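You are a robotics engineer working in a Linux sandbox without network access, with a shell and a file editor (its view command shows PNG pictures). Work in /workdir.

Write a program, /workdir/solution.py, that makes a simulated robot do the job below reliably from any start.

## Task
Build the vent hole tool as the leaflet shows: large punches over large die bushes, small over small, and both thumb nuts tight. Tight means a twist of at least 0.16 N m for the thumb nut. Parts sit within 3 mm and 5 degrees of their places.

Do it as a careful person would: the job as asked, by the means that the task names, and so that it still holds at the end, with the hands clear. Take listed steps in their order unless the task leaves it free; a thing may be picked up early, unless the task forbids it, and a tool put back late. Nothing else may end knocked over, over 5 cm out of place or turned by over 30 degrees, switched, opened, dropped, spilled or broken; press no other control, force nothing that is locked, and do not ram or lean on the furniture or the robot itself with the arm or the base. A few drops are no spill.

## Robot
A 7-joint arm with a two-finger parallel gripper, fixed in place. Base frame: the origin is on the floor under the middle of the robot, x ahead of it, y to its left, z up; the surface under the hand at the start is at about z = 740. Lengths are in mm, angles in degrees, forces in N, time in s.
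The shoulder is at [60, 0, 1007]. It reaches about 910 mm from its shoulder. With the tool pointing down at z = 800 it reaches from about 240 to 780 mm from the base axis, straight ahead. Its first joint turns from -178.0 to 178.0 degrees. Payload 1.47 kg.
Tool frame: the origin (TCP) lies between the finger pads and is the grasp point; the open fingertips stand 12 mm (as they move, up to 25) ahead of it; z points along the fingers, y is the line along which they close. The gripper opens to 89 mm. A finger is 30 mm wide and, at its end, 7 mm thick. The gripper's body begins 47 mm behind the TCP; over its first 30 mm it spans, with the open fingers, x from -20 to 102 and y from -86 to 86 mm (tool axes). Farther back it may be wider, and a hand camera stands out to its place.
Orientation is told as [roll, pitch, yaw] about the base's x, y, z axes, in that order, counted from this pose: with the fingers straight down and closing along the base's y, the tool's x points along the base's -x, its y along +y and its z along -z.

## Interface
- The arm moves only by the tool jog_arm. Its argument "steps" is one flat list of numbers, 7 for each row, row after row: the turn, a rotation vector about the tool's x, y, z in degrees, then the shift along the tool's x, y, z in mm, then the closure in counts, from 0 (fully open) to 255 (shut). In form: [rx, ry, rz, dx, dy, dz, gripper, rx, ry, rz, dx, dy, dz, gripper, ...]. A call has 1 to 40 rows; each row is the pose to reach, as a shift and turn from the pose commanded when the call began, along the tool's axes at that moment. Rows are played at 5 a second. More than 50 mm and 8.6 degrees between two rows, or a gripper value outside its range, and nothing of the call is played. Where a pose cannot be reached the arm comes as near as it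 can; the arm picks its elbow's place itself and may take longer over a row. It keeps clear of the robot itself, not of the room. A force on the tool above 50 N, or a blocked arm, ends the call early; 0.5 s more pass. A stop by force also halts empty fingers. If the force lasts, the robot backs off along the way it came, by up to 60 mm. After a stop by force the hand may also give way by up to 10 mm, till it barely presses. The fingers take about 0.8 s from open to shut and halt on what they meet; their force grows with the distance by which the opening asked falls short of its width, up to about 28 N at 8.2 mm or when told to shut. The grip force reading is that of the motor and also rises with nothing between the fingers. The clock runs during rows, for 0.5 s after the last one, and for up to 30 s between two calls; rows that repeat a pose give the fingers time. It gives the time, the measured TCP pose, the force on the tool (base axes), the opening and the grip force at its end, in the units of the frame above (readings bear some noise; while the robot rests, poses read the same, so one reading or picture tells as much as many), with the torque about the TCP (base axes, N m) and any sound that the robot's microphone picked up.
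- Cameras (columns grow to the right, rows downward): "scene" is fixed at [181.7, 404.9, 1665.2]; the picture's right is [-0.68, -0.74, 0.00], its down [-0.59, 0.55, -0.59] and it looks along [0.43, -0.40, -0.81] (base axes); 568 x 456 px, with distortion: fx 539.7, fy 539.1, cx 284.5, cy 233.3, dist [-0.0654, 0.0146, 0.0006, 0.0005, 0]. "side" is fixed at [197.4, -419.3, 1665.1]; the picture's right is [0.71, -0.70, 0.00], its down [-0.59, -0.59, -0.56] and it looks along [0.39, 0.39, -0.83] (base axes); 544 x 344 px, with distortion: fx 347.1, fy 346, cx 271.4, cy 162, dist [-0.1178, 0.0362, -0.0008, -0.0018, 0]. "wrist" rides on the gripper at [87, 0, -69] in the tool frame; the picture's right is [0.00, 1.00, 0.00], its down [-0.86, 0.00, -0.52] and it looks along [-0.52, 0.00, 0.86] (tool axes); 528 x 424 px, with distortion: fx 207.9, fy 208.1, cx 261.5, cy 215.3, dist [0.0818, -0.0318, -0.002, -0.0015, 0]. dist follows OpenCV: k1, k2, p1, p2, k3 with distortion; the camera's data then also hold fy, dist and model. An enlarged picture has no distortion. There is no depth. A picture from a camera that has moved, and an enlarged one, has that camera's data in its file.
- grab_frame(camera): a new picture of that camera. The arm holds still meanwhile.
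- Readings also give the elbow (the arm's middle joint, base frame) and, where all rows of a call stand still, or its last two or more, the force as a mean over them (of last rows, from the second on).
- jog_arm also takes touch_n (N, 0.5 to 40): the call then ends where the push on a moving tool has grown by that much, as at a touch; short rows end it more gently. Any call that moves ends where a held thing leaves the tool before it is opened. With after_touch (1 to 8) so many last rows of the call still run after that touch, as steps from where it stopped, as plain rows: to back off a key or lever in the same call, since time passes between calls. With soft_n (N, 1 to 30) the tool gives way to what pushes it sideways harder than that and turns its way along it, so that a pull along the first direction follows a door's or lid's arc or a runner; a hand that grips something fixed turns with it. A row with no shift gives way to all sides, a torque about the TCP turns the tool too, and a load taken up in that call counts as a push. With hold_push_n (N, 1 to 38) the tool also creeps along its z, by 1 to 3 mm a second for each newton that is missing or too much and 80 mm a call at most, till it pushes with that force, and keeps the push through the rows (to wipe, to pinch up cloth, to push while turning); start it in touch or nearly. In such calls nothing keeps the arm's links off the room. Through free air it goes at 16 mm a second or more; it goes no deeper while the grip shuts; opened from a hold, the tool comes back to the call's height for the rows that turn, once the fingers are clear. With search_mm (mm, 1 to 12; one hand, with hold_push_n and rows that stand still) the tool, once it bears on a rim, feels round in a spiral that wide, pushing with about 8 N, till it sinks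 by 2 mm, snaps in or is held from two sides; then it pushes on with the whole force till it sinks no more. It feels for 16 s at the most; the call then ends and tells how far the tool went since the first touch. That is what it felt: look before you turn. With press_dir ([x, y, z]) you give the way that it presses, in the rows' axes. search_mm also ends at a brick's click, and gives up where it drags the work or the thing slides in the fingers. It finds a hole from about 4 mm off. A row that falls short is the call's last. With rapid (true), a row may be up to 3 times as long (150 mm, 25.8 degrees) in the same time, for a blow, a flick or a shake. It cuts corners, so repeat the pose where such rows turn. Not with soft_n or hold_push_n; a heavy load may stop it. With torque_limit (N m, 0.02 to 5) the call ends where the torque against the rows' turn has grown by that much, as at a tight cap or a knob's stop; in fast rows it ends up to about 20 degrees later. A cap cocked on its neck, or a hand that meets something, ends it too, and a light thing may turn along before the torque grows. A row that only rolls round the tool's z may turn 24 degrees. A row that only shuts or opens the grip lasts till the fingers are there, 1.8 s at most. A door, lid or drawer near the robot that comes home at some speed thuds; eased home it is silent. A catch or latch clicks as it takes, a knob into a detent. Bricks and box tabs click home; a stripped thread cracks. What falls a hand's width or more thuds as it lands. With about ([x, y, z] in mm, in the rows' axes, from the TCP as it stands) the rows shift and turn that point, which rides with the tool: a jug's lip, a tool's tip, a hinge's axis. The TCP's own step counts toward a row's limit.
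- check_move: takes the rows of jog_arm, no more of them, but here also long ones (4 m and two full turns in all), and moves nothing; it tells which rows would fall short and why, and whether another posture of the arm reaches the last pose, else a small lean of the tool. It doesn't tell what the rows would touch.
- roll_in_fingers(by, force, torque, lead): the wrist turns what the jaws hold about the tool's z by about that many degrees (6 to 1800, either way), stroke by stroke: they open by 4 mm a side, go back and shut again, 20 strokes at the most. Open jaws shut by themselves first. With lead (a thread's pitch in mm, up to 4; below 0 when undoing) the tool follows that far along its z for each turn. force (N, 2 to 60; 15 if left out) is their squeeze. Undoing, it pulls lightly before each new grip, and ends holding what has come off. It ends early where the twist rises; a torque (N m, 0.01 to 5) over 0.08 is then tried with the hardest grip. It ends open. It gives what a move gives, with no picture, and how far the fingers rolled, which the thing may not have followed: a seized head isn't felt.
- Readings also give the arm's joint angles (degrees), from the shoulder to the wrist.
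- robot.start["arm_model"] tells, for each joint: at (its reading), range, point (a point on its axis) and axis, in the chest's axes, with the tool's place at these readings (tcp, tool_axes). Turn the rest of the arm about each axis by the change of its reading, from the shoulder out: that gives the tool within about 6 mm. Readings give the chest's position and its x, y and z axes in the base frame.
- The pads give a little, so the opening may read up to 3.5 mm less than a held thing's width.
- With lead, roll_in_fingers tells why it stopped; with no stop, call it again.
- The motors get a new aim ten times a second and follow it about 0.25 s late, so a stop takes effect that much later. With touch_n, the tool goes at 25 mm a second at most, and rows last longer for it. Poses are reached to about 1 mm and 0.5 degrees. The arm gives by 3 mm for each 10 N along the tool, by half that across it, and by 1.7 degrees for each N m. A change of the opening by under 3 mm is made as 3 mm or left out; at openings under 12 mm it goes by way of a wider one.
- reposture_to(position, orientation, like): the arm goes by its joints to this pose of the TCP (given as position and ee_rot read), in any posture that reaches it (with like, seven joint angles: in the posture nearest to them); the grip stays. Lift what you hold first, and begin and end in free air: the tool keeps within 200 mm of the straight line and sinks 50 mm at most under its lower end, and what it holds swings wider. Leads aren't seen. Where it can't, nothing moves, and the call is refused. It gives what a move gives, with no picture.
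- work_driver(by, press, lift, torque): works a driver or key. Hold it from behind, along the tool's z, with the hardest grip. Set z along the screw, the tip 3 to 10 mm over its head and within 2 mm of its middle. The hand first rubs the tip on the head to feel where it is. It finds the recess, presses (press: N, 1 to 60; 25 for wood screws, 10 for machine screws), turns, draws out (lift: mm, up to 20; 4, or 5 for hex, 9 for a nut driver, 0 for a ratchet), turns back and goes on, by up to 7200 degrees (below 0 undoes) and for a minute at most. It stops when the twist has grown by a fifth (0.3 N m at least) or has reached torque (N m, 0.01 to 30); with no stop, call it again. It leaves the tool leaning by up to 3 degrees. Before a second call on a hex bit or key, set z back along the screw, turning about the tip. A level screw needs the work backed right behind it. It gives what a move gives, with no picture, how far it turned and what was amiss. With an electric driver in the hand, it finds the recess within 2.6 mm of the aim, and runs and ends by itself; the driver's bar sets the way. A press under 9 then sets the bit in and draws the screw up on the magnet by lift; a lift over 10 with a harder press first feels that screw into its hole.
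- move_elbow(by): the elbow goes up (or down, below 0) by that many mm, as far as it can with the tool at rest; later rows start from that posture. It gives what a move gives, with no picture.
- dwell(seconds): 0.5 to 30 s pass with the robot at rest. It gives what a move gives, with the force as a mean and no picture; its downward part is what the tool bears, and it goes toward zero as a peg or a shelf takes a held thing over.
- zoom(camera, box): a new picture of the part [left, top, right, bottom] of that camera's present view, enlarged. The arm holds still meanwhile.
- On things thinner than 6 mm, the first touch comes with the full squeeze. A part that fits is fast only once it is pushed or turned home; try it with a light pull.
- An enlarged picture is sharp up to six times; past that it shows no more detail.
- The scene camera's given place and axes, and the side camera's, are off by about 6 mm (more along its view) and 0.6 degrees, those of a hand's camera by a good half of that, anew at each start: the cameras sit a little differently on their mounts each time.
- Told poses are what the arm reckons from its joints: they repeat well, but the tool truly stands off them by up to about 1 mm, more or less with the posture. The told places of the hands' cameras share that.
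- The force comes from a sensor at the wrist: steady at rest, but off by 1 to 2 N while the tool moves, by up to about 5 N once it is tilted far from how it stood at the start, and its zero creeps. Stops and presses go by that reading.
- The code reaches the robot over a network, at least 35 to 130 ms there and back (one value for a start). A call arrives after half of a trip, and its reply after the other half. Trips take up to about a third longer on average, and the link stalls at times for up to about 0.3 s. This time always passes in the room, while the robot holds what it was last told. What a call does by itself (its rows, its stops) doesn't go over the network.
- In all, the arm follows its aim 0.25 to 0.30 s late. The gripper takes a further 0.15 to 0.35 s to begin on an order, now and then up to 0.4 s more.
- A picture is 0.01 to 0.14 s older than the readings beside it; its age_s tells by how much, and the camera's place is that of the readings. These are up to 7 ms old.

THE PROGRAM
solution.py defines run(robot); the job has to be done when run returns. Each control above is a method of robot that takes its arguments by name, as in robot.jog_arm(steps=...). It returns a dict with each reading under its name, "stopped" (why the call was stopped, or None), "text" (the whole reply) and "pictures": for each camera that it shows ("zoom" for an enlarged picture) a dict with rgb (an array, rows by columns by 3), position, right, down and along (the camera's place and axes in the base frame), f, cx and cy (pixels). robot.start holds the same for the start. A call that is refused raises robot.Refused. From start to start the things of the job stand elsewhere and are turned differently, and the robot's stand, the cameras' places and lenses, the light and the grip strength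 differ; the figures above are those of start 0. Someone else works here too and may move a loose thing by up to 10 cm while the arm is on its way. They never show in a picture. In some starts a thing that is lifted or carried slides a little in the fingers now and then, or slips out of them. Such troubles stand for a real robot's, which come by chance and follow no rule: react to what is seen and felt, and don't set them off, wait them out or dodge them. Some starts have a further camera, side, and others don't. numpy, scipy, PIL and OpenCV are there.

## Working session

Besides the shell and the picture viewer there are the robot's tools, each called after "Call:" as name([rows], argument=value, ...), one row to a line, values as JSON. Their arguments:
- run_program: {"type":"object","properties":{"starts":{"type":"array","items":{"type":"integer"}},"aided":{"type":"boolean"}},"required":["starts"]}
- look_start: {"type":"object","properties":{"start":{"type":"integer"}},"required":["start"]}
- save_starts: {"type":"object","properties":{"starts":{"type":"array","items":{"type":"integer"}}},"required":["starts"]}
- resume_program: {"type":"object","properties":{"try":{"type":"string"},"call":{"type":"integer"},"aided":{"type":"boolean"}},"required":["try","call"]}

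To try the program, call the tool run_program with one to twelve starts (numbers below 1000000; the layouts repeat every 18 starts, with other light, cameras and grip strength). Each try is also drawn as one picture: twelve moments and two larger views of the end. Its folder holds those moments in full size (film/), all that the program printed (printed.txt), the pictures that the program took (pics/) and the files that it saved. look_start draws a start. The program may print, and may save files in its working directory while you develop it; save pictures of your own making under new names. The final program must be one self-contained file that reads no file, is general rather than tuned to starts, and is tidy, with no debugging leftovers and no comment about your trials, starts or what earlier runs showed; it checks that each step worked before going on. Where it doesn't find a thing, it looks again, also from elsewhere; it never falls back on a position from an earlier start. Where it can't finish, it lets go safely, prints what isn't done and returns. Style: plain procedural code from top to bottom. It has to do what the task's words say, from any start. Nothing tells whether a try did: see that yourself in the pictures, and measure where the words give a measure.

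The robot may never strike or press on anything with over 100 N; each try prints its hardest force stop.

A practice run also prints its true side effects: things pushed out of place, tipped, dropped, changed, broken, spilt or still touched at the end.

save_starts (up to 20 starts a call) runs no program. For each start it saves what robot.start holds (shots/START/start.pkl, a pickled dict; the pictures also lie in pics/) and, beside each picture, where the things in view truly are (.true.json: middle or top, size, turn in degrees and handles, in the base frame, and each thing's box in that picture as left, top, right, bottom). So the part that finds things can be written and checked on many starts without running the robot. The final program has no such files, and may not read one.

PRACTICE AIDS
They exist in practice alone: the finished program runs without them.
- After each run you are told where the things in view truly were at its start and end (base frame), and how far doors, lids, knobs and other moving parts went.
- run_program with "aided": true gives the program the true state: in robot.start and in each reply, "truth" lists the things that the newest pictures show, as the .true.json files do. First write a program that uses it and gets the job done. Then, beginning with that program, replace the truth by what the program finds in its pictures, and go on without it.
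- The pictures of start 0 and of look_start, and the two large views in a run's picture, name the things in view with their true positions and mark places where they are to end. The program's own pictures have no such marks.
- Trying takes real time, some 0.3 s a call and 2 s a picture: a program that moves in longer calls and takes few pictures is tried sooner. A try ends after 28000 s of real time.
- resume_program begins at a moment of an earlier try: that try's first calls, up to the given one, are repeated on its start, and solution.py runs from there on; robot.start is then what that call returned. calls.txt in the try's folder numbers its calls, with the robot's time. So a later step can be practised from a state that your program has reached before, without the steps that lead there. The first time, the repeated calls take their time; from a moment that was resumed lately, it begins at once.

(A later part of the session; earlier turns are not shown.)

```bash
cd /workdir; wc -l src/*.py; cat src/10_head.py src/12_parts.py
```

```text
   28 src/10_head.py
   47 src/12_parts.py
   20 src/15_shapes.py
  176 src/20_motion.py
  212 src/30_vision.py
  198 src/35_models.py
  198 src/40_find.py
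  173 src/50_world.py
   88 src/60_hand.py
  310 src/70_pick.py
  199 src/80_build.py
 1649 total
"""Builds the vent hole tool of the leaflet with one arm and its wrist camera."""
from functools import lru_cache

import cv2
import numpy as np
from scipy.optimize import least_squares
from scipy.spatial.transform import Rotation

import pickle, time, traceback  #DBG
np.set_printoptions(precision=2, suppress=True, linewidth=200)  #DBG
LOG = []  #DBG
def dbg(*a):  #DBG
    with open("dbg.txt", "a") as f: print("%6.1f" % arm.get("reply", {}).get("time", 0), *a, file=f)  #DBG

# Arm and camera. A pose is (point, yaw, tilt): the camera's side of the hand faces along yaw,
# the fingers lean that way by tilt, and the line along which they close stays level.
TABLE = 740.0
SHOULDER = np.array([60.0, 0.0, 1007.0])
FULL_GAP = 88.9
SPARE = 6.0
PAD_HALF = 15.5
MOUNT_AT = np.array([86.9, 0.0, -69.2])
MOUNT_AXES = Rotation.from_euler("zyx", [90, -31.1, 0], degrees=True).as_matrix()
FINGERS_DOWN = np.diag([-1.0, 1.0, -1.0])
UP = np.array([0.0, 0.0, 1.0])

arm = {}
world = {}

# Round parts: outer radius, bore radius, height, chamfer and colour. Punches and nuts are a head on a shank;
# the rubber ring stays round only if the fingers stop at a set opening.
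ROUND = {
    "large die bush": dict(r=11.0, bore=6.05, h=22.0, chamfer=1.0, colour="grey"),
    "small die bush": dict(r=8.0, bore=4.05, h=22.0, chamfer=1.0, colour="grey"),
    "brass spacer": dict(r=11.0, bore=6.4, h=14.0, chamfer=0.5, colour="yellow"),
    "large spring sleeve": dict(r=11.0, bore=6.25, h=22.0, chamfer=1.0, colour="yellow"),
    "small spring sleeve": dict(r=8.0, bore=4.25, h=22.0, chamfer=1.0, colour="red"),
    "large punch": dict(r=9.0, bore=0.0, h=41.0, chamfer=0.5, colour="grey", shank=6.0, head=10.0, point=2.0),
    "small punch": dict(r=7.0, bore=0.0, h=41.0, chamfer=0.5, colour="grey", shank=4.0, head=10.0, point=2.0),
    "buffer ring": dict(r=12.0, bore=6.35, h=8.0, chamfer=0.0, colour="grey", grip=22.0),
    "thumb nut": dict(r=14.5, bore=4.25, h=15.0, chamfer=0.0, colour="yellow", shank=8.0, head=10.5, point=0.0),
}

# Oblong things: length, width, height and holes (place along the length, radius, depth below the top).
POST = 84.0
SEATS = ((-50.0, "small"), (-16.0, "large"), (16.0, "small"), (50.0, "large"))
POST_HOLES = [(-POST, 6.7, 0.0), (POST, 6.7, 0.0)]
POCKETS = [(x, 11.1 if size == "large" else 8.1, 0.0) for x, size in SEATS]
OBLONG = {
    "base": dict(l=210.0, w=70.0, h=22.0, holes=POCKETS),
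    "rack": dict(l=190.0, w=50.0, h=24.0, holes=[(-69.0, 4.6, 0.0), (-23.0, 6.7, 0.0), (23.0, 4.6, 0.0), (69.0, 6.7, 0.0)]),
    "punch guide": dict(l=210.0, w=42.0, h=12.0, holes=POST_HOLES + POCKETS + [(x, r - 5.0 if r > 10 else r - 4.0, 3.0)
                                                                            for x, r, _ in POCKETS]),
    "striker bar": dict(l=210.0, w=34.0, h=10.0, holes=POST_HOLES),
}
POST_SHOULDER, POST_TIP = 96.0, 109.0
PITCH, THREAD_TRAVEL, TIGHT = 1.25, 7.0, 0.25
LEAFLET_WIDTH, LEAFLET_SLANT, LEAFLET_LEAN = 420.0, 297.0, np.radians(30.0)

# For each part, above the table: where its foot ends up and where it first meets the work.
# Then how far above its foot the fingertips take it.
HEIGHTS = {
    "die bush": (10.0, 22.0, 14.0),
    "brass spacer": (22.0, POST_TIP, 6.0),
    "punch guide": (36.0, POST_TIP, 2.5),
    "spring sleeve": (45.0, 48.0, 8.0),
    "punch": (36.0, 67.0, 32.5),
    "striker bar": (77.0, POST_TIP, 2.0),
    "buffer ring": (87.0, POST_TIP, 2.0),
    "thumb nut": (95.5, POST_TIP, 3.0),
}


def heights_of(kind):
    return HEIGHTS[kind.replace("large ", "").replace("small ", "")]
```

```bash
cd /workdir; cat src/70_pick.py
```

```text
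# ---------------------------------------------------------------- picking up and setting down


def pose_with_tips_at(point, yaw, tilt, slide, gap):
    """The tool pose that puts the fingertips' edge, slide mm from its middle, at a point."""
    return point - tool_axes(yaw, tilt) @ [slide, 0.0, tip_ahead(gap)], yaw, tilt


def lowest_edge(tilt, slide):
    """The least height of that place on the edge, with the fingers' lower corners clear of the table."""
    return 1.7 + (PAD_HALF + np.sign(tilt) * slide) * abs(np.sin(np.radians(tilt)))


def standing_grasps(thing):
    """Ways to take a thing: (cost, fit for assembly, the edge's place, yaw, tilt, slide)."""
    kind, foot, out = thing["kind"], spot(thing), bearing(spot(thing))
    height, grip = height_of(thing), heights_of(kind)[2]
    for turn in np.arange(-157.5, 158.0, 7.5):
        for slide in (0.0,) if kind == "thumb nut" else (0.0, -3.0, 3.0, -6.0, 6.0):
            yield 0.4 * abs(slide) + 0.006 * abs(turn), True, foot + grip * UP, out + turn, 0.0, slide
        for tilt in (0.0, 12.0, 24.0, 34.0, 42.0, 50.0) if abs(turn) < 100 else (0.0,):
            for slide in (-13.0, -9.0, -5.0, 0.0, 5.0, 9.0):
                for overlap in {min(most, height - lowest_edge(tilt, slide)) for most in (14.0, 9.0, 5.0)}:
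                    off_middle = abs(slide + 0.5 * overlap * np.sin(np.radians(tilt)))
                    if overlap > 4.2 and off_middle < 12.0:
                        yield (6.0 + 0.06 * tilt + 0.15 * off_middle + 0.4 * max(10.0 - overlap, 0) + 0.006 * abs(turn), False,
                               foot + (height - overlap) * UP, out + turn, tilt, slide)


def bar_grasps(thing):
    foot, grip = spot(thing), heights_of(thing["kind"])[2]
    for yaw in (thing["yaw"], thing["yaw"] + 180.0):
        for shift in (0.0, -6.0, 6.0):
            yield 0.2 * abs(shift), True, foot + grip * UP + shift * heading(yaw), yaw, 0.0, 0.0
        for tilt in (0.0, 10.0, 20.0, 30.0, 40.0, 48.0, -10.0, -20.0):
            slide = -np.sign(tilt) * min(0.6 * abs(tilt), 13.0)
            for shift in (0.0, -8.0, 8.0, -16.0, 16.0):
                yield (6.0 + 0.1 * abs(tilt) + 0.3 * abs(shift), False,
                       foot + lowest_edge(tilt, slide) * UP + shift * heading(yaw), yaw, tilt, slide)


def lying_grasps(thing):
    """Best of all with the fingers leaning so far toward the foot that the wrist can stand the part up."""
    shape, middle = ROUND[thing["kind"]], spot(thing)
    head = shape.get("head", shape["h"])
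    for top in (thing["yaw"],) if "shank" in shape else (thing["yaw"], thing["yaw"] + 180.0):
        for tilt, yaw in ((55.0, top + 180.0), (-34.0, top)):
            corner = shape["h"] / 2 - min(head, 10.0 if "shank" in shape else 8.0) + (shape["r"] - 1.7) / np.tan(np.radians(abs(tilt)))
            yield 1.0 * (tilt < 0), False, middle + corner * heading(top) + 1.7 * UP, yaw, tilt, -np.sign(tilt) * PAD_HALF
    centre = middle + (shape["h"] - head) / 2 * heading(thing["yaw"])
    for yaw in (thing["yaw"], thing["yaw"] + 180.0):
        for tilt, slide in ((0, 0), (0, -8), (0, 8), (0, -13), (0, 13), (15, -10), (-15, 10), (30, -14), (45, -15)):
            yield 6.0 + 0.05 * abs(tilt) + 0.1 * abs(slide), False, centre + lowest_edge(tilt, slide) * UP, yaw, tilt, slide


def hover_height(thing, pose):
    p, yaw, tilt = pose
    lowest = (p + hand_points(width_of(thing["kind"])) @ tool_axes(yaw, tilt).T)[:, 2].min()
    return max(top_of(thing)[2] + 12.0 - lowest, 20.0)


def in_sight(thing, pose):
    """Whether the camera sees a part from above this grasp."""
    p, yaw, tilt = pose
    eye = p + hover_height(thing, pose) * UP + tool_axes(yaw, tilt) @ MOUNT_AT
    line = np.linspace(eye, top_of(thing), 40)[:-4]
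    return thing["kind"] in OBLONG or distance_from([other for other in all_things() if other is not thing], line).min() > 5.0


def plan_grasp(thing):
    """The best grasp that the arm reaches and the neighbours leave room for: (pose, fit for assembly), or None."""
    width = width_of(thing["kind"])
    points = np.vstack([hand_points(width + SPARE), hand_points(width)])
    solids = solids_near(spot(thing), thing)
    options = bar_grasps(thing) if thing["kind"] in OBLONG else lying_grasps(thing) if thing["lying"] else standing_grasps(thing)
    best, best_score = None, -np.inf
    for cost, final, point, yaw, tilt, slide in sorted(options, key=lambda option: option[0]):
        if 6.0 - cost <= best_score:
            break
        pose = pose_with_tips_at(point, yaw, tilt, slide, width)
        if reachable(*pose) and reachable(pose[0] + 40 * UP, yaw, tilt):
            room = clearance(points, pose[0], tool_axes(yaw, tilt), solids, 6.0)
            if room > 1.5 and room - cost > best_score:
                score = room - cost - 2.5 * (not in_sight(thing, pose))
                if score > best_score:
                    best, best_score = (pose, final), score
                    arm["why"] = "room %.1f cost %.1f turn %.0f tilt %.0f slide %.0f z %.1f %s" % (room, cost, wrap(yaw - bearing(pose[0])), tilt, slide, point[2] - TABLE, final)  #DBG
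    return best


def holding():
    return arm["held"] is not None and not arm["lost"] and arm["reply"]["finger_gap"] > 4.0


def held_pose():
    """Origin and axes of the held part in the base frame."""
    p, axes = told_pose()
    return p + axes @ arm["held"][1], axes @ arm["held"][2]


def view_of_part(robot, kind, origin, axes):
    """An enlarged picture of a part that lies in or just under the hand."""
    if kind in ROUND:
        return take_view(robot, origin + ROUND[kind]["h"] / 2 * axes[:, 2], 4.0)
    return take_view(robot, origin + 55.0 * heading(aimed_pose()[1]), 1.7)


def fit_held(view, reaches, free):
    """The held part's place in the fingers as a picture shows it, how well that is borne out and how far it moved.

    The pads let it shift along the table (0), sink (1) or pitch (2); free names which of these to allow.
    """
    kind, origin, axes = arm["held"]
    p, tool = view["tool"]
    level = tool.T @ heading(yaw_and_tilt(tool)[0])
    pivot = np.array([0.0, 0.0, 20.0])

    def in_hand(values):
        along, up, pitch = np.eye(3)[free].T @ values
        turn = cv2.Rodrigues(np.radians([0.0, pitch, 0.0]))[0]
        return pivot + turn @ (origin - pivot) + along * level + up * tool[2], turn @ axes

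    def place(values):
        moved, turned = in_hand(values)
        return p + tool @ moved, tool @ turned

    values = fit_edges([view], outline_of(kind), place, np.zeros(len(free)), reaches)
    return (kind, *in_hand(values)), support([view], outline_of(kind), *place(values)), values


def note_grip(thing):
    """The place in the fingers of a part that they have just shut on, and so centred."""
    at, axes = told_pose()
    origin, turned = pose_of(thing)
    lean = axes.T @ turned
    lean[1], lean[:, 1] = 0.0, 0.0
    if thing["kind"] in ROUND:
        lean[:, 0] = np.cross([0.0, 1.0, 0.0], lean[:, 2])
    lean[:, 1] = np.cross(lean[:, 2], lean[:, 0])
    arm["held"] = (thing["kind"], axes.T @ (origin - at) * [1.0, 0.0, 1.0], lean / np.linalg.norm(lean, axis=0))
    arm["lost"] = False


def pick_up(robot, thing, pose):
    """Takes a part and lifts it clear of the table. False if it isn't where it was, or isn't held."""
    p, yaw, tilt = pose
    kind = thing["kind"]
    if thing["lying"] and "shank" not in ROUND[kind]:
        thing["yaw"] += 180.0 * (heading(thing["yaw"]) @ tool_axes(yaw, tilt)[:, 2] > 0)
    above = hover_height(thing, pose)
    arm["grip"] = counts(width_of(kind) + SPARE)
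    if travel(robot, p + above * UP, yaw, tilt):
        return False
    if in_sight(thing, pose):
        arm["tag"] = "hover " + kind  #DBG
        seen = refine([view_of_part(robot, kind, *pose_of(thing))], dict(thing), (6.0, 1.0, 0.5))
        offset = spot(seen) - spot(thing)
        dbg(" hover", arm["why"], offset, "yaw %.1f s%.2f" % (seen["yaw"] - thing["yaw"], seen["support"]))  #DBG
        if seen["support"] < 0.28 or np.linalg.norm(offset) > 3.0:
            return False
        thing.update(x=thing["x"] + 0.6 * offset[0], y=thing["y"] + 0.6 * offset[1])
        p = p + 0.6 * offset
    if move(robot, p + 5.0 * UP, yaw, tilt, 4.5, touch_n=4.0) or lower_to(robot, p[2], 2.5, touch_n=4.0):
        dbg(" touched on the way down", told_pose()[0] - p, arm["reply"]["ft_force"])  #DBG
        if told_pose()[0][2] > p[2] + 2.0:
            rise_by(robot, above)
            return False
    set_gap(robot, ROUND.get(kind, {}).get("grip", 0.0))
    note_grip(thing)
    if abs(arm["reply"]["finger_gap"] + 1.2 - width_of(kind)) > 3.0:
        dbg(" missed, gap", arm["reply"]["finger_gap"])  #DBG
        let_go(robot, above)
        return False
    arm["tag"] = "taken " + kind  #DBG
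    held, borne_out, values = fit_held(view_of_part(robot, kind, *held_pose()), (1.5, 0.8, 0.4), [0])
    dbg(" taken gap %.1f" % arm["reply"]["finger_gap"], "err", told_pose()[0] - p, values, "s%.2f" % borne_out)  #DBG
    if borne_out > 0.3:
        arm["held"] = held
    world["loose"] = [other for other in world["loose"] if other is not thing]
    rise_by(robot, 30.0, 12.0)
    return holding()


def let_go(robot, rise):
    set_gap(robot, max(width_of(arm["held"][0]), arm["reply"]["finger_gap"]) + SPARE)
    hold_still(robot, 1)
    arm["held"] = None
    rise_by(robot, rise, 12.0)


def has_slid(robot):
    """Looks at the held part and, if it has slid in the fingers, notes where to."""
    arm["tag"] = "held " + arm["held"][0]  #DBG
    view = view_of_part(robot, arm["held"][0], *held_pose())
    sunk = fit_held(view, (8.0, 2.0, 1.0, 0.5), [1])
    moved = fit_held(view, (8.0, 2.0, 1.0, 0.5, 0.4), [0, 1, 2])
    now, borne_out, values = moved if moved[1] > sunk[1] + 0.1 else sunk
    dbg(" held", sunk[2], "s%.2f" % sunk[1], moved[2], "s%.2f gap %.1f" % (moved[1], arm["reply"]["finger_gap"]))  #DBG
    if borne_out > 0.3 and np.abs(values).max() > 1.0:
        dbg(" SLID", values)  #DBG
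        arm["held"] = now
        return True
    return False


def standing_tilt():
    """The tilt of the hand at which the held part is upright."""
    axes = arm["held"][2]
    return np.degrees(np.arctan2(axes[0, 2], -axes[2, 2]))


def pose_to_stand(foot, yaw):
    """The tool pose in which the held part stands upright with its foot at a point."""
    return foot - tool_axes(yaw, standing_tilt()) @ arm["held"][1], yaw, standing_tilt()


def pose_to_put(place, yaw):
    """The tool pose that stands the held part at a place or, if the wrist can't tilt so far, lays it there.

    Also gives the thing as it will then rest.
    """
    kind, origin, axes = arm["held"]
    tilt = standing_tilt()
    if -39.0 < tilt < 63.0:
        thing = new_thing(kind, *place[:2], yaw + 180.0 * (axes[0, 0] < 0))
    else:
        thing = new_thing(kind, *place[:2], yaw + 180.0 * (tilt < 0), True)
        tilt -= np.sign(tilt) * np.degrees(np.arccos(pose_of(thing)[1][2, 2]))
    p = pose_of(thing)[0] - tool_axes(yaw, tilt) @ origin
    lowest = (p + hand_points(width_of(kind)) @ tool_axes(yaw, tilt).T)[:, 2].min()
    return (p + max(TABLE - lowest, 0.0) * UP, yaw, tilt), thing


def free_place():
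    """A clear piece of table from which the held part is easily taken again: (place, yaw of the hand)."""
    kind = arm["held"][0]
    seen = cv2.convexHull(np.float32(world["on_table"]))
    places = np.array([polar(r, angle, TABLE) for r in np.arange(330.0, 661.0, 15.0) for angle in np.arange(-60.0, 70.0, 2.0)])
    places = places[[cv2.pointPolygonTest(seen, (float(x), float(y)), True) > -20.0 for x, y, _ in places]]
    length = np.linspace(-95.0, 95.0, 9) if kind in OBLONG else np.zeros(1)
    options = []
    for turn in (0.0, 30.0, -30.0, 60.0, -60.0, 90.0, -90.0, 135.0, -135.0):
        yaws = np.array([bearing(place) + turn for place in places])
        line = places[:, None] + length[:, None] * np.array([heading(yaw) for yaw in yaws])[:, None]
        room = distance_from(all_things(), line + 3 * UP).min(1) - width_of(kind) / 2
        score = np.minimum(room, 45.0) - 0.03 * np.linalg.norm(places - arm["aim"][0], axis=1) - 0.02 * abs(turn)
        options += zip(score, places, yaws)
    options.sort(key=lambda option: -option[0])
    points = np.vstack([hand_points(width_of(kind) + SPARE), held_points()])
    for wanted, count in ((8.0, 600), (2.0, len(options))):
        for _, place, yaw in options[:count]:
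            (p, _, tilt), thing = pose_to_put(place, yaw)
            if reachable(p, yaw, tilt) and clearance(points, p, tool_axes(yaw, tilt), solids_near(p)) > wanted:
                grasp = plan_grasp(thing)
                if wanted < 8.0 or grasp and (abs(grasp[0][2] - 10.0) > 40.0 if thing["lying"] else grasp[1]):
                    return place, yaw
    return options[0][1:]


def set_down(robot):
    """Puts the held part on the table, lets go and notes it among the loose things."""
    place, yaw = free_place()
    for _ in range(3):
        (p, yaw, tilt), thing = pose_to_put(place, yaw)
        if travel(robot, p + 25.0 * UP, yaw, tilt) or not holding() or not has_slid(robot):
            break
    if holding():
        lower_to(robot, p[2] + 8.0, 6.0, touch_n=4.0) or lower_to(robot, p[2] - 5.0, 1.5, touch_n=3.0)
        dbg(" set down", brief(thing), told_pose()[0] - p)  #DBG
        world["loose"].append(dict(thing, support=1.0))
    else:
        world["known"] = False
    let_go(robot, 35.0)


def drag_closer(robot, bar):
    """Hooks the open fingertips behind a bar that lies too far off to be gripped, and draws it in."""
    gap = 55.0
    out = bar["yaw"] + 90.0 + 180.0 * (heading(bar["yaw"] + 90.0) @ heading(bearing(spot(bar))) < 0)
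    hand, solids = hand_points(gap), solids_near(spot(bar), bar, 400.0)
    half = solids_of(bar)[0][2]
    body = box_points(-half, half, 7.0) + half[2] * UP
    options = []
    for tilt in (20.0, 28.0, 36.0, 44.0):
        behind = half[1] + 8.0 * np.tan(np.radians(tilt))
        for shift in (0.0, -15.0, 15.0):
            corner = spot(bar) + (behind + 5.0) * heading(out) + shift * heading(bar["yaw"]) + 2.5 * UP
            p = pose_with_tips_at(corner, out, tilt, -PAD_HALF, gap)[0]
            for veer in (0.0, -15.0, 15.0) if reachable(p, out, tilt) and reachable(p + 30 * UP, out, tilt) else ():
                way, far = -heading(out + veer), 0.0
                while (radius(spot(bar) + far * way) > 685.0 and far < 200.0
                       and clearance(hand, p + far * way, tool_axes(out, tilt), solids) > 3.0
                       and clearance(body, spot(bar) + (far + 5.0) * way, yawed(bar["yaw"]), solids) > 5.0):
                    far += 5.0
                gain = radius(spot(bar)) - radius(spot(bar) + far * way)
                options.append((gain - 0.2 * tilt - 0.5 * abs(shift) - abs(veer), far, tilt, p, way))
    _, far, tilt, p, way = max(options, key=lambda option: option[0], default=(0, 0, 0, 0, 0))
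    dbg(" drag", far, tilt, way)  #DBG
    arm["grip"] = counts(gap)
    if far < 15.0 or travel(robot, p + 30.0 * UP, out, tilt):
        return False
    if not lower_to(robot, p[2], 3.0, touch_n=4.0):
        move(robot, p + (far + 5.0) * way, out, tilt, 5.0, touch_n=15.0)
        moved = spot(bar) + max((told_pose()[0] - p) @ way - 5.0, 0.0) * way
        bar.update(x=moved[0], y=moved[1])
        move(robot, aimed_pose()[0] - 3.0 * way, out, tilt)
    rise_by(robot, 30.0)
    return True
```

```bash
cd /workdir; cat src/80_build.py; cat dev/wrap.py build.py
```

```text
# ---------------------------------------------------------------- building

def job_steps():
    """The parts in the leaflet's order, each at its place on the base."""
    base = world["base"]
    posts = (-POST, POST)
    parts = ([(size + " die bush", x) for x, size in SEATS] + [("brass spacer", x) for x in posts] + [("punch guide", 0.0)]
             + [(size + " spring sleeve", x) for x, size in SEATS] + [(size + " punch", x) for x, size in SEATS]
             + [("striker bar", 0.0)] + [("buffer ring", x) for x in posts] + [("thumb nut", x) for x in posts])
    return [new_thing(kind, *(spot(base) + x * heading(base["yaw"]))[:2], base["yaw"], z=TABLE + heights_of(kind)[0])
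            for kind, x in parts]


def plan_fitting(seat):
    """How to turn the hand for this seat, and how far above it the hand has to stop: (yaw, height), or None."""
    kind, _, axes = arm["held"]
    width = width_of(kind)
    if kind == "punch guide":
        yaws = [seat["yaw"] + (0.0 if axes[0, 0] > 0 else 180.0)]
    else:
        yaws = seat["yaw"] + np.arange(0.0, 360.0, 7.5 if kind in ROUND else 180.0)
    points = np.vstack([hand_points(width + SPARE), hand_points(width)])
    solids = solids_near(spot(seat))
    for height in np.arange(0.0, 20.0, 2.0) if kind == "brass spacer" else (0.0, 1.5):
        options = []
        for yaw in yaws:
            p, _, tilt = pose_to_stand(spot(seat) + height * UP, yaw)
            if reachable(p, yaw, tilt) and abs(tilt) < 10.0:
                tool = tool_axes(yaw, tilt)
                room = clearance(points, p, tool, solids, 5.0)
                beside = clearance(points, p + 4.0 * UP, tool, solids, 8.0)
                if room > (2.0 if kind == "brass spacer" else 0.3):
                    sight = np.linspace(p + tool @ MOUNT_AT, p + tool @ [20.0, 0.0, 5.0], 20) + 20.0 * UP
                    hidden = max(14.0 - distance_from([world["base"]], sight).min(), 0.0) if heights_of(kind)[1] < POST_TIP else 0.0
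                    options.append((room + beside - hidden - 0.01 * abs(wrap(yaw - bearing(p))), yaw))
        if options:
            return max(options)[1], height
    return None


def work_in(robot, seat, goal):
    """Lowers the held part until its foot is at the goal's height; where it catches, it is tried a little aside."""
    kind = seat["kind"]
    entry = TABLE + heights_of(kind)[1]
    tolerance = 1.0 if "sleeve" in kind else 2.0
    beyond = 0.0 if kind == "brass spacer" else 3.0
    middle, yaw, tilt = aimed_pose()
    asides = [None, None] + [size * heading(yaw + angle) for size, angles in ((1.0, (0, 180, 90, 270)), (1.8, (45, 225, 135, 315)))
                             for angle in angles]
    for attempt, aside in enumerate(asides):
        if aside is not None:
            inside = held_pose()[0][2] < entry - 3.0
            rise_by(robot, 2.5)
            move(robot, at_height(middle, arm["aim"][0][2]) + aside * (0.6 if inside else 1.0), yaw, tilt)
        left = held_pose()[0][2] - goal
        lower_to(robot, arm["aim"][0][2] - left - beyond, 3.5 if entry == TABLE + POST_TIP and left > 20.0 else 1.5,
                 touch_n=(6.0 if attempt == 0 else 9.0) + 4.0 * (kind in OBLONG))
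        dbg("  down", attempt, held_pose()[0] - at_height(spot(seat), goal), arm["reply"]["ft_force"])  #DBG
        if not holding() or held_pose()[0][2] - goal < tolerance:
            return holding()
    return False


def line_up(robot, seat):
    """Brings the held part to just over where it enters. Returns the height that its foot can reach, or None."""
    entry = at_height(spot(seat), TABLE + heights_of(seat["kind"])[1])
    for _ in range(3):
        plan = plan_fitting(seat)
        if plan is None: dbg("  no fitting plan", standing_tilt())  #DBG
        if plan is None or travel(robot, *pose_to_stand(entry + 12.0 * UP, plan[0])) or not holding():
            return None
        if not has_slid(robot):
            lower_to(robot, arm["aim"][0][2] - 9.0, 3.0, touch_n=5.0)
            dbg("  lined up", held_pose()[0] - entry, "yaw %.0f" % wrap(plan[0] - seat["yaw"]), plan[1], "j3 %.0f" % arm["reply"]["joint angles"][2])  #DBG
            return seat["z"] + plan[1] + THREAD_TRAVEL * (seat["kind"] == "thumb nut")
    return None


def is_seated(robot, seat):
    """Looks at a seat from where the hand is and, if that leaves doubt, from farther off."""
    arm["tag"] = "seated " + seat["kind"]  #DBG
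    for turn in (None, -45.0, 45.0):
        view = view_of_part(robot, seat["kind"], *pose_of(seat)) if turn is None else view_from_above(robot, seat, 9.0, turn)
        seen = refine([view], dict(seat), (6.0, 1.0, 0.5))
        dbg(" seated", turn, spot(seen) - spot(seat), "s%.2f" % seen["support"])  #DBG
        if seen["support"] > 0.35 and np.linalg.norm(spot(seen) - spot(seat)) < 2.0:
            return True
    return False


def tighten(robot):
    """Runs the nut between the fingers down its thread until the twist, tried twice, is enough."""
    stops = 0
    for _ in range(7):
        reply = take_reply(robot.roll_in_fingers(by=1800, force=15, torque=TIGHT, lead=PITCH))
        dbg("  roll", reply.get("fingers rolled"), reply.get("strokes"), reply["stopped"], reply["position"], reply["ft_force"], reply["text"][-60:].replace("\n", " | "))  #DBG
        stops = stops + 1 if "torque asked for" in (reply["stopped"] or "") else 0
        if stops == 2:
            return True
    return False


def fit_part(robot, seat):
    """Puts the held part on its seat, lets go and checks it."""
    entry = TABLE + heights_of(seat["kind"])[1]
    for _ in range(2):
        goal = line_up(robot, seat)
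        if goal is None:
            return False
        fitted = work_in(robot, seat, goal)
        rise = max(entry + 12.0 - held_pose()[0][2], 25.0)
        if fitted:
            fitted = seat["kind"] != "thumb nut" or tighten(robot)
            let_go(robot, rise + THREAD_TRAVEL * (seat["kind"] == "thumb nut"))
            return is_seated(robot, seat) and fitted
        rise_by(robot, rise, 6.0)
    return False


def make_room(robot, thing):
    """Moves a part that can't be gripped where it is, or else its nearest neighbour."""
    if thing["kind"] in OBLONG and radius(spot(thing)) > 700.0 and drag_closer(robot, thing):
        return
    for other in sorted(world["loose"], key=lambda other: distance_from([thing], spot(other)))[:4]:
        grasp = other is not thing and look_closely(robot, other) and plan_grasp(other)
        if grasp and pick_up(robot, other, grasp[0]):
            set_down(robot)
            return
    world["known"] = False


def candidates(kind):
    """The loose things that may be of a kind, the likeliest first."""
    likely = [thing for thing in world["loose"] if thing["kinds"].get(kind, 0.0) > max(thing["kinds"].values()) - 0.15]
    return sorted(likely, key=lambda thing: (thing["kind"] != kind, 0.2 * thing["lying"] - thing["support"]))


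def do_step(robot, seat):
    """One try at a step: find the part, take it and fit it."""
    kind = seat["kind"]
    if abs(arm["reply"]["joint angles"][2]) > 75.0:
        angle = bearing(arm["aim"][0])
        travel(robot, polar(500.0, angle, 1065.0), angle, 21.0)
        stand_upright(robot, angle)
        dbg(" upright", arm["reply"]["joint angles"])  #DBG
    if not world["known"] or not candidates(kind):
        take_stock(look_over_table(robot))
    blocked = None
    for thing in candidates(kind):
        sure = thing["support"] > 0.55
        if not look_closely(robot, thing):
            world["loose"] = [other for other in world["loose"] if other is not thing]
            if sure:
                break
        elif thing["kind"] == kind:
            grasp = plan_grasp(thing)
            if grasp is None:
                dbg(" no grasp")  #DBG
                blocked = thing
                continue
            if pick_up(robot, thing, grasp[0]) and grasp[1] and fit_part(robot, seat):
                return True
            if holding():
                set_down(robot)
            else:
                arm["held"], world["known"] = None, False
            return False
    if blocked:
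        make_room(robot, blocked)
    else:
        world["known"] = False
    return False


def build(robot):
    """Returns the steps that are left undone."""
    steps = job_steps()
    world["on_table"] = [spot(thing)[:2] for thing in all_things() if thing["support"] > 0.55]
    for number, seat in enumerate(steps):
        if number < len(world["built"]): continue  #DBG
        dbg("STEP", number, seat["kind"], "call", robot.count)  #DBG
        pickle.dump((arm, world), open("state%02d.pkl" % number, "wb"))  #DBG
        if not any(do_step(robot, seat) for _ in range(8)):
            return [step["kind"] for step in steps[number:]]
        world["built"].append(seat)
    return []


def run(robot):
    arm.update(lens=robot.start["pictures"]["wrist"], grip=0.0, held=None, lost=False, mount=np.zeros(6))
    world.update(fixed=[], built=[], loose=[], surveys=0, known=False)
    take_reply(robot.start)
    stand_upright(robot, -40.0)
    undone = build(robot) if learn_table(robot) else ["everything: the base was not found"]
    if undone:
        print("Not done:", ", ".join(undone))
    travel(robot, *raised(aimed_pose(), 1000.0))
RESUME = None
class Counted:
    def __init__(self, robot, count=0):
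        self.robot, self.count, self.start, self.Refused = robot, count, robot.start, robot.Refused
    def __getattr__(self, name):
        def call(**k):
            self.count += 1
            return getattr(self.robot, name)(**k)
        return call
_run = run
def run(robot):
    robot = Counted(robot)
    try:
        if RESUME:
            a, w = pickle.load(open(RESUME, "rb")); arm.update(a); world.update(w); take_reply(robot.start)
            if "resumed" in globals(): resumed(robot)
            else: print("undone", build(robot))
        else:
            _run(robot)
    except Exception:
        dbg(traceback.format_exc()); print("EXC", traceback.format_exc()[-300:])
    for l in LOG: l["rgb"] = cv2.imencode(".png", l["rgb"])[1]
    pickle.dump(LOG, open("log.pkl", "wb"))
    print("built", len(world["built"]), "surveys", world["surveys"], "t", arm["reply"]["time"])
import sys,glob
# usage: build.py [--final] [experiment.py]
final='--final' in sys.argv
extra=[a for a in sys.argv[1:] if not a.startswith('--')]
txt=''.join(open(f).read() for f in sorted(glob.glob('/workdir/src/*.py')))
if final: txt=''.join(l for l in txt.splitlines(True) if '#DBG' not in l)
open('/workdir/dev/sol.py','w').write(txt)
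for e in extra: txt+='\n\n'+open(e).read()
compile(txt,'solution.py','exec')
open('/workdir/solution.py','w').write(txt)
```

```bash
cd /workdir; cat src/15_shapes.py src/20_motion.py src/60_hand.py
```

```text
def tip_ahead(gap):
    """How far the fingertips stand ahead of the TCP at this opening."""
    return float(np.interp(gap, [0, 21, 32, 42, 55, 68, 89], [24.2, 25.0, 24.8, 24.0, 22.2, 19.2, 12.3]))


def hand_boxes(gap):
    """The hand as boxes in the tool frame: fingers, links, palm; then the upper body, camera and bracket."""
    tip, half = tip_ahead(gap), gap / 2.0
    boxes = []
    for x, inner, outer, top, bottom in ((15.5, half, half + 7.0, tip - 40, tip),
                                         (9.0, half, half + 13.0, tip - 45, tip - 7),
                                         (14.0, min(half, 0.5 * half + 7.0), half + 19.0, tip - 62, tip - 38),
                                         (8.0, 20.0, half + 36.0, -75.0, tip - 52),
                                         (8.0, 20.0, 56.0 + 0.35 * gap, -90.0, tip - 64)):
        boxes += [([-x, inner, top], [x, outer, bottom]), ([-x, -outer, top], [x, -inner, bottom])]
    boxes += [([-23, -51, -85], [23, 51, -47]), ([-57, -52, -250], [40, 52, -80]),
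              ([76, -18, -100], [110, 18, -64]), ([35, -12, -128], [90, 12, -84])]
    return [(np.array(low, float), np.array(high, float)) for low, high in boxes]


# ---------------------------------------------------------------- moving the arm

def wrap(angle):
    return (angle + 180.0) % 360.0 - 180.0


def heading(yaw):
    return np.array([np.cos(np.radians(yaw)), np.sin(np.radians(yaw)), 0.0])


def bearing(p):
    return np.degrees(np.arctan2(p[1] - SHOULDER[1], p[0] - SHOULDER[0]))


def radius(p):
    return np.hypot(p[0] - SHOULDER[0], p[1] - SHOULDER[1])


def polar(r, angle, z):
    return np.array([SHOULDER[0], SHOULDER[1], z]) + r * heading(angle)


def at_height(p, z):
    return np.array([p[0], p[1], z], float)


def tool_axes(yaw, tilt=0.0):
    out, c, s = heading(yaw), np.cos(np.radians(tilt)), np.sin(np.radians(tilt))
    return np.column_stack([c * out + s * UP, [out[1], -out[0], 0.0], s * out - c * UP])


def told_pose():
    reply = arm["reply"]
    axes = Rotation.from_euler("xyz", reply["ee_rot"], degrees=True).as_matrix() @ FINGERS_DOWN
    return np.array(reply["position"], float), axes


def yaw_and_tilt(axes):
    yaw = np.degrees(np.arctan2(axes[0, 1], -axes[1, 1]))
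    return yaw, np.degrees(np.arctan2(axes[2, 0], -axes[2, 2]))


def stretch(p, axes):
    """Distance from the shoulder to the wrist for this tool pose; the arm is straight at 648."""
    v = p - 247.0 * axes[:, 2] - SHOULDER
    along = v @ axes[:, 2]
    return np.hypot(along, np.linalg.norm(v - along * axes[:, 2]) - 76.0)


def reachable(p, yaw, tilt=0.0, most=643.0):
    axes = tool_axes(yaw, tilt)
    wrist = p - 247.0 * axes[:, 2]
    return 215.0 < stretch(p, axes) < most and radius(wrist) > 230.0 and abs(wrap(yaw - bearing(wrist))) < 165.0


def counts(gap):
    return float(np.clip(255.0 * (1.0 - gap / FULL_GAP), 0, 255))


def take_reply(reply):
    """After a call that ends where it will, the aim is known only as well as the arm tells its pose."""
    arm["reply"] = reply
    arm["aim"], arm["exact"] = told_pose(), False
    return reply


def play(robot, poses, **options):
    """Runs through (point, axes) poses. Returns why the robot stopped, or None."""
    for first in range(0, len(poses), 40):
        chunk = poses[first:first + 40]
        (p0, axes0), exact = arm["aim"], arm["exact"]
        rows = []
        for p, axes in chunk:
            turn = Rotation.from_matrix(axes0.T @ axes).as_rotvec(degrees=True)
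            rows += [*turn, *(axes0.T @ (p - p0)), arm["grip"]]
        reply = take_reply(robot.jog_arm(steps=[round(float(v), 3) for v in rows], **options))
        stop = reply["stopped"] or ("out of reach" if "out of reach" in reply["text"] else None)
        if stop and "as much as was asked" not in stop: dbg("   stop:", stop, told_pose()[0] - chunk[-1][0], reply["ft_force"])  #DBG
        if "sound" in reply or "heard" in reply["text"]: dbg("   sound:", reply.get("sound"), reply["text"][-150:].replace("\n", " | "))  #DBG
        if stop and "left the tool" in stop:
            arm["lost"] = True
        if stop or "hold_push_n" in options:
            return stop
        arm["aim"], arm["exact"] = chunk[-1], exact
    return None


def aimed_pose():
    return (arm["aim"][0], *yaw_and_tilt(arm["aim"][1]))


def path(start, goal, step=45.0):
    """Rows along a straight line, eased at both ends; the hand never turns through the wrist's end stop."""
    (p0, yaw0, tilt0), (p, yaw, tilt) = start, goal
    turn = wrap(bearing(p) - bearing(p0)) + wrap(yaw - bearing(p)) - wrap(yaw0 - bearing(p0))
    n = int(np.ceil(max(np.linalg.norm(p - p0) / step, np.hypot(turn, tilt - tilt0) / 7.8, 1)))
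    parts = np.ones(n) if n == 1 else np.r_[0.5, np.ones(n - 1), 0.4, 0.1]
    return [(p0 + s * (p - p0), tool_axes(yaw0 + s * turn, tilt0 + s * (tilt - tilt0)))
            for s in np.cumsum(parts) / parts.sum()]


def move(robot, p, yaw, tilt=0.0, step=45.0, **options):
    return play(robot, path(aimed_pose(), (p, yaw, tilt), step), **options)


def reposture(robot, p, yaw, tilt, like):
    """Goes to a pose in free air by the joints, in the posture nearest to like."""
    axes = tool_axes(yaw, tilt)
    angles = Rotation.from_matrix(axes @ FINGERS_DOWN).as_euler("xyz", degrees=True)
    try:
        reply = take_reply(robot.reposture_to(position=[float(v) for v in p], orientation=[float(v) for v in angles],
                                              like=[float(v) for v in like]))
    except robot.Refused as e:
        dbg("   refused", e)  #DBG
        return "refused"
    if not reply["stopped"]:
        arm["aim"], arm["exact"] = (np.array(p, float), axes), True
    return reply["stopped"]


def stand_upright(robot, angle):
    """Brings the hand high above the table, with the elbow up and the joints far from their ends."""
    return reposture(robot, polar(500.0, angle, 1065.0), angle, 21.0, [angle, 15.0, 0.0, 105.0, 0.0, 60.0, 0.0])


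def hold_still(robot, rows=2, **options):
    return play(robot, [arm["aim"]] * rows, **options)


def set_gap(robot, gap):
    arm["grip"] = counts(gap)
    return hold_still(robot, 1)


def rise_by(robot, height, step=20.0):
    p, yaw, tilt = aimed_pose()
    return move(robot, p + height * UP, yaw, tilt, step)


def lower_to(robot, z, step, **options):
    """Straight down in even steps."""
    p, axes = arm["aim"]
    count = max(int(np.ceil((p[2] - z) / step)), 1)
    stop = play(robot, [(at_height(p, h), axes) for h in np.linspace(p[2], z, count + 1)[1:]], **options)
    if stop and "on the row's line" in stop:
        arm["aim"] = (at_height(p, arm["aim"][0][2]), axes)
    return stop


# ---------------------------------------------------------------- taking pictures

def take_view(robot, target, zoom):
    """An enlarged wrist picture about a point, with the tool's pose at that moment."""
    p, axes = told_pose()
    lens = arm["lens"]
    height, width = lens["rgb"].shape[:2]
    ray = MOUNT_AXES.T @ (axes.T @ (target - p) - MOUNT_AT)
    xy = ray[:2] / ray[2]
    r2 = min(xy @ xy, 2.0)
    centre = np.array([lens["cx"], lens["cy"]]) + lens["f"] * xy * (1 + lens["dist"][0] * r2 + lens["dist"][1] * r2 * r2)
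    half = np.array([width, height]) / (2.0 * zoom)
    centre = np.clip(centre, half, np.array([width, height]) - half)
    box = [int(round(v)) for v in (*(centre - half), *(centre + half))]
    picture = robot.zoom(camera="wrist", box=box)["pictures"]["zoom"]
    view = {"rgb": picture["rgb"], "f": picture["f"], "centre": np.array([picture["cx"], picture["cy"]]),
            "tool": (p, axes), "gap": arm["reply"]["finger_gap"]}
    LOG.append(dict(view, time=arm["reply"]["time"], joints=arm["reply"]["joint angles"], tag=arm.get("tag"), target=np.array(target), held=arm.get("held")))  #DBG
    return view


def pose_to_view(target, yaw, tilt, distance):
    """The TCP's place from which the wrist camera looks straight at a point."""
    axes = tool_axes(yaw, tilt)
    return target - axes @ (MOUNT_AT + distance * MOUNT_AXES[:, 2])


# ---------------------------------------------------------------- room for the hand

def box_points(low, high, spacing):
    lines = [np.linspace(a, b, int(np.ceil((b - a) / spacing)) + 1) for a, b in zip(low, high)]
    grid = np.array(np.meshgrid(*lines)).reshape(3, -1).T
    return grid[(grid == low).any(1) | (grid == high).any(1)]


@lru_cache(maxsize=None)
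def hand_points(gap):
    """Points on the hand's surface, in the tool frame."""
    return np.vstack([box_points(low, high, 3.0 if high[2] > 0 else 7.0 if high[2] > -70 else 14.0)
                      for low, high in hand_boxes(gap)])


@lru_cache(maxsize=None)
def grip_points(span):
    """The hand shut on something so wide, and opened just clear of it."""
    return np.vstack([hand_points(span + SPARE), hand_points(span)])


def held_points():
    """Points on a box around the held part, in the tool frame."""
    if arm["held"] is None:
        return np.zeros((0, 3))
    kind, origin, axes = arm["held"]
    half = solids_of(new_thing(kind, 0, 0))[0][2]
    return origin + (box_points(-half, half, 7.0) + half[2] * UP) @ axes.T


def all_things():
    return world["fixed"] + world["built"] + world["loose"]


def solids_near(p, but=None, within=300.0):
    solids = [solid for thing in all_things() if thing is not but for solid in solids_of(thing)]
    return [solid for solid in solids if distance_to(solid, p) < within]


def clearance(points, p, axes, solids, most=12.0):
    """The least distance of points that ride with the tool from the solids, counted up to most."""
    placed = p + points @ axes.T
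    low, high, least = placed.min(0), placed.max(0), most
    for solid in solids:
        origin, turn, half, _ = solid
        extent = np.abs(turn) @ half + most
        if np.all(origin + extent > low) and np.all(origin - extent < high):
            near = placed[placed[:, 2] < origin[2] + extent[2]]
            near = near[np.all(np.abs(near - origin) < extent, axis=1)]
            if len(near):
                least = min(least, distance_to(solid, near).min())
    return least


def raised(pose, z):
    """The pose lifted to z, and drawn in as far as the arm's reach needs."""
    p, yaw, tilt = pose
    p = at_height(p, max(z, p[2]))
    while stretch(p, tool_axes(yaw, tilt)) > 645.0 and radius(p) > 300.0:
        p = p - 3.0 * heading(bearing(p))
    return p, yaw, tilt


def travel(robot, p, yaw, tilt=0.0):
    """Goes to a pose, as high above the things as the hand and what it holds need."""
    start, goal = aimed_pose(), (p, yaw, tilt)
    points = np.vstack([hand_points(round(arm["reply"]["finger_gap"])), held_points()])
    solids = solids_near(p, within=2000.0)
    ways = []
    for z in (0.0, 830.0, 865.0, 905.0, 950.0, 1000.0, 1060.0):
        stops = [start] + [raised(pose, z) for pose in (start, goal) if pose[0][2] < z - 3] + [goal]
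        shortfall = 0.0
        for q, axes in (pose for a, b in zip(stops, stops[1:]) for pose in path(a, b, 12.0)):
            wanted = min(12.0, 1.0 + 0.15 * min(np.linalg.norm((q - end[0])[:2]) + 2 * abs(wrap(yaw_and_tilt(axes)[0] - end[1]))
                                                for end in (start, goal)))
            shortfall = max(shortfall, wanted - clearance(points, q, axes, solids), stretch(q, axes) - 647.0,
                            200.0 - radius(q - 247.0 * axes[:, 2]))
        ways.append((shortfall, z, stops))
        if shortfall <= 0:
            break
    shortfall, z, stops = min(ways, key=lambda way: way[:2])
    if shortfall > 0: dbg("   travel short", shortfall, z, start, goal)  #DBG
    stop = play(robot, [pose for a, b in zip(stops, stops[1:]) for pose in path(a, b)])
    if not stop and not arm["exact"]:
        reposture(robot, p, yaw, tilt, arm["reply"]["joint angles"])
    return stop
```

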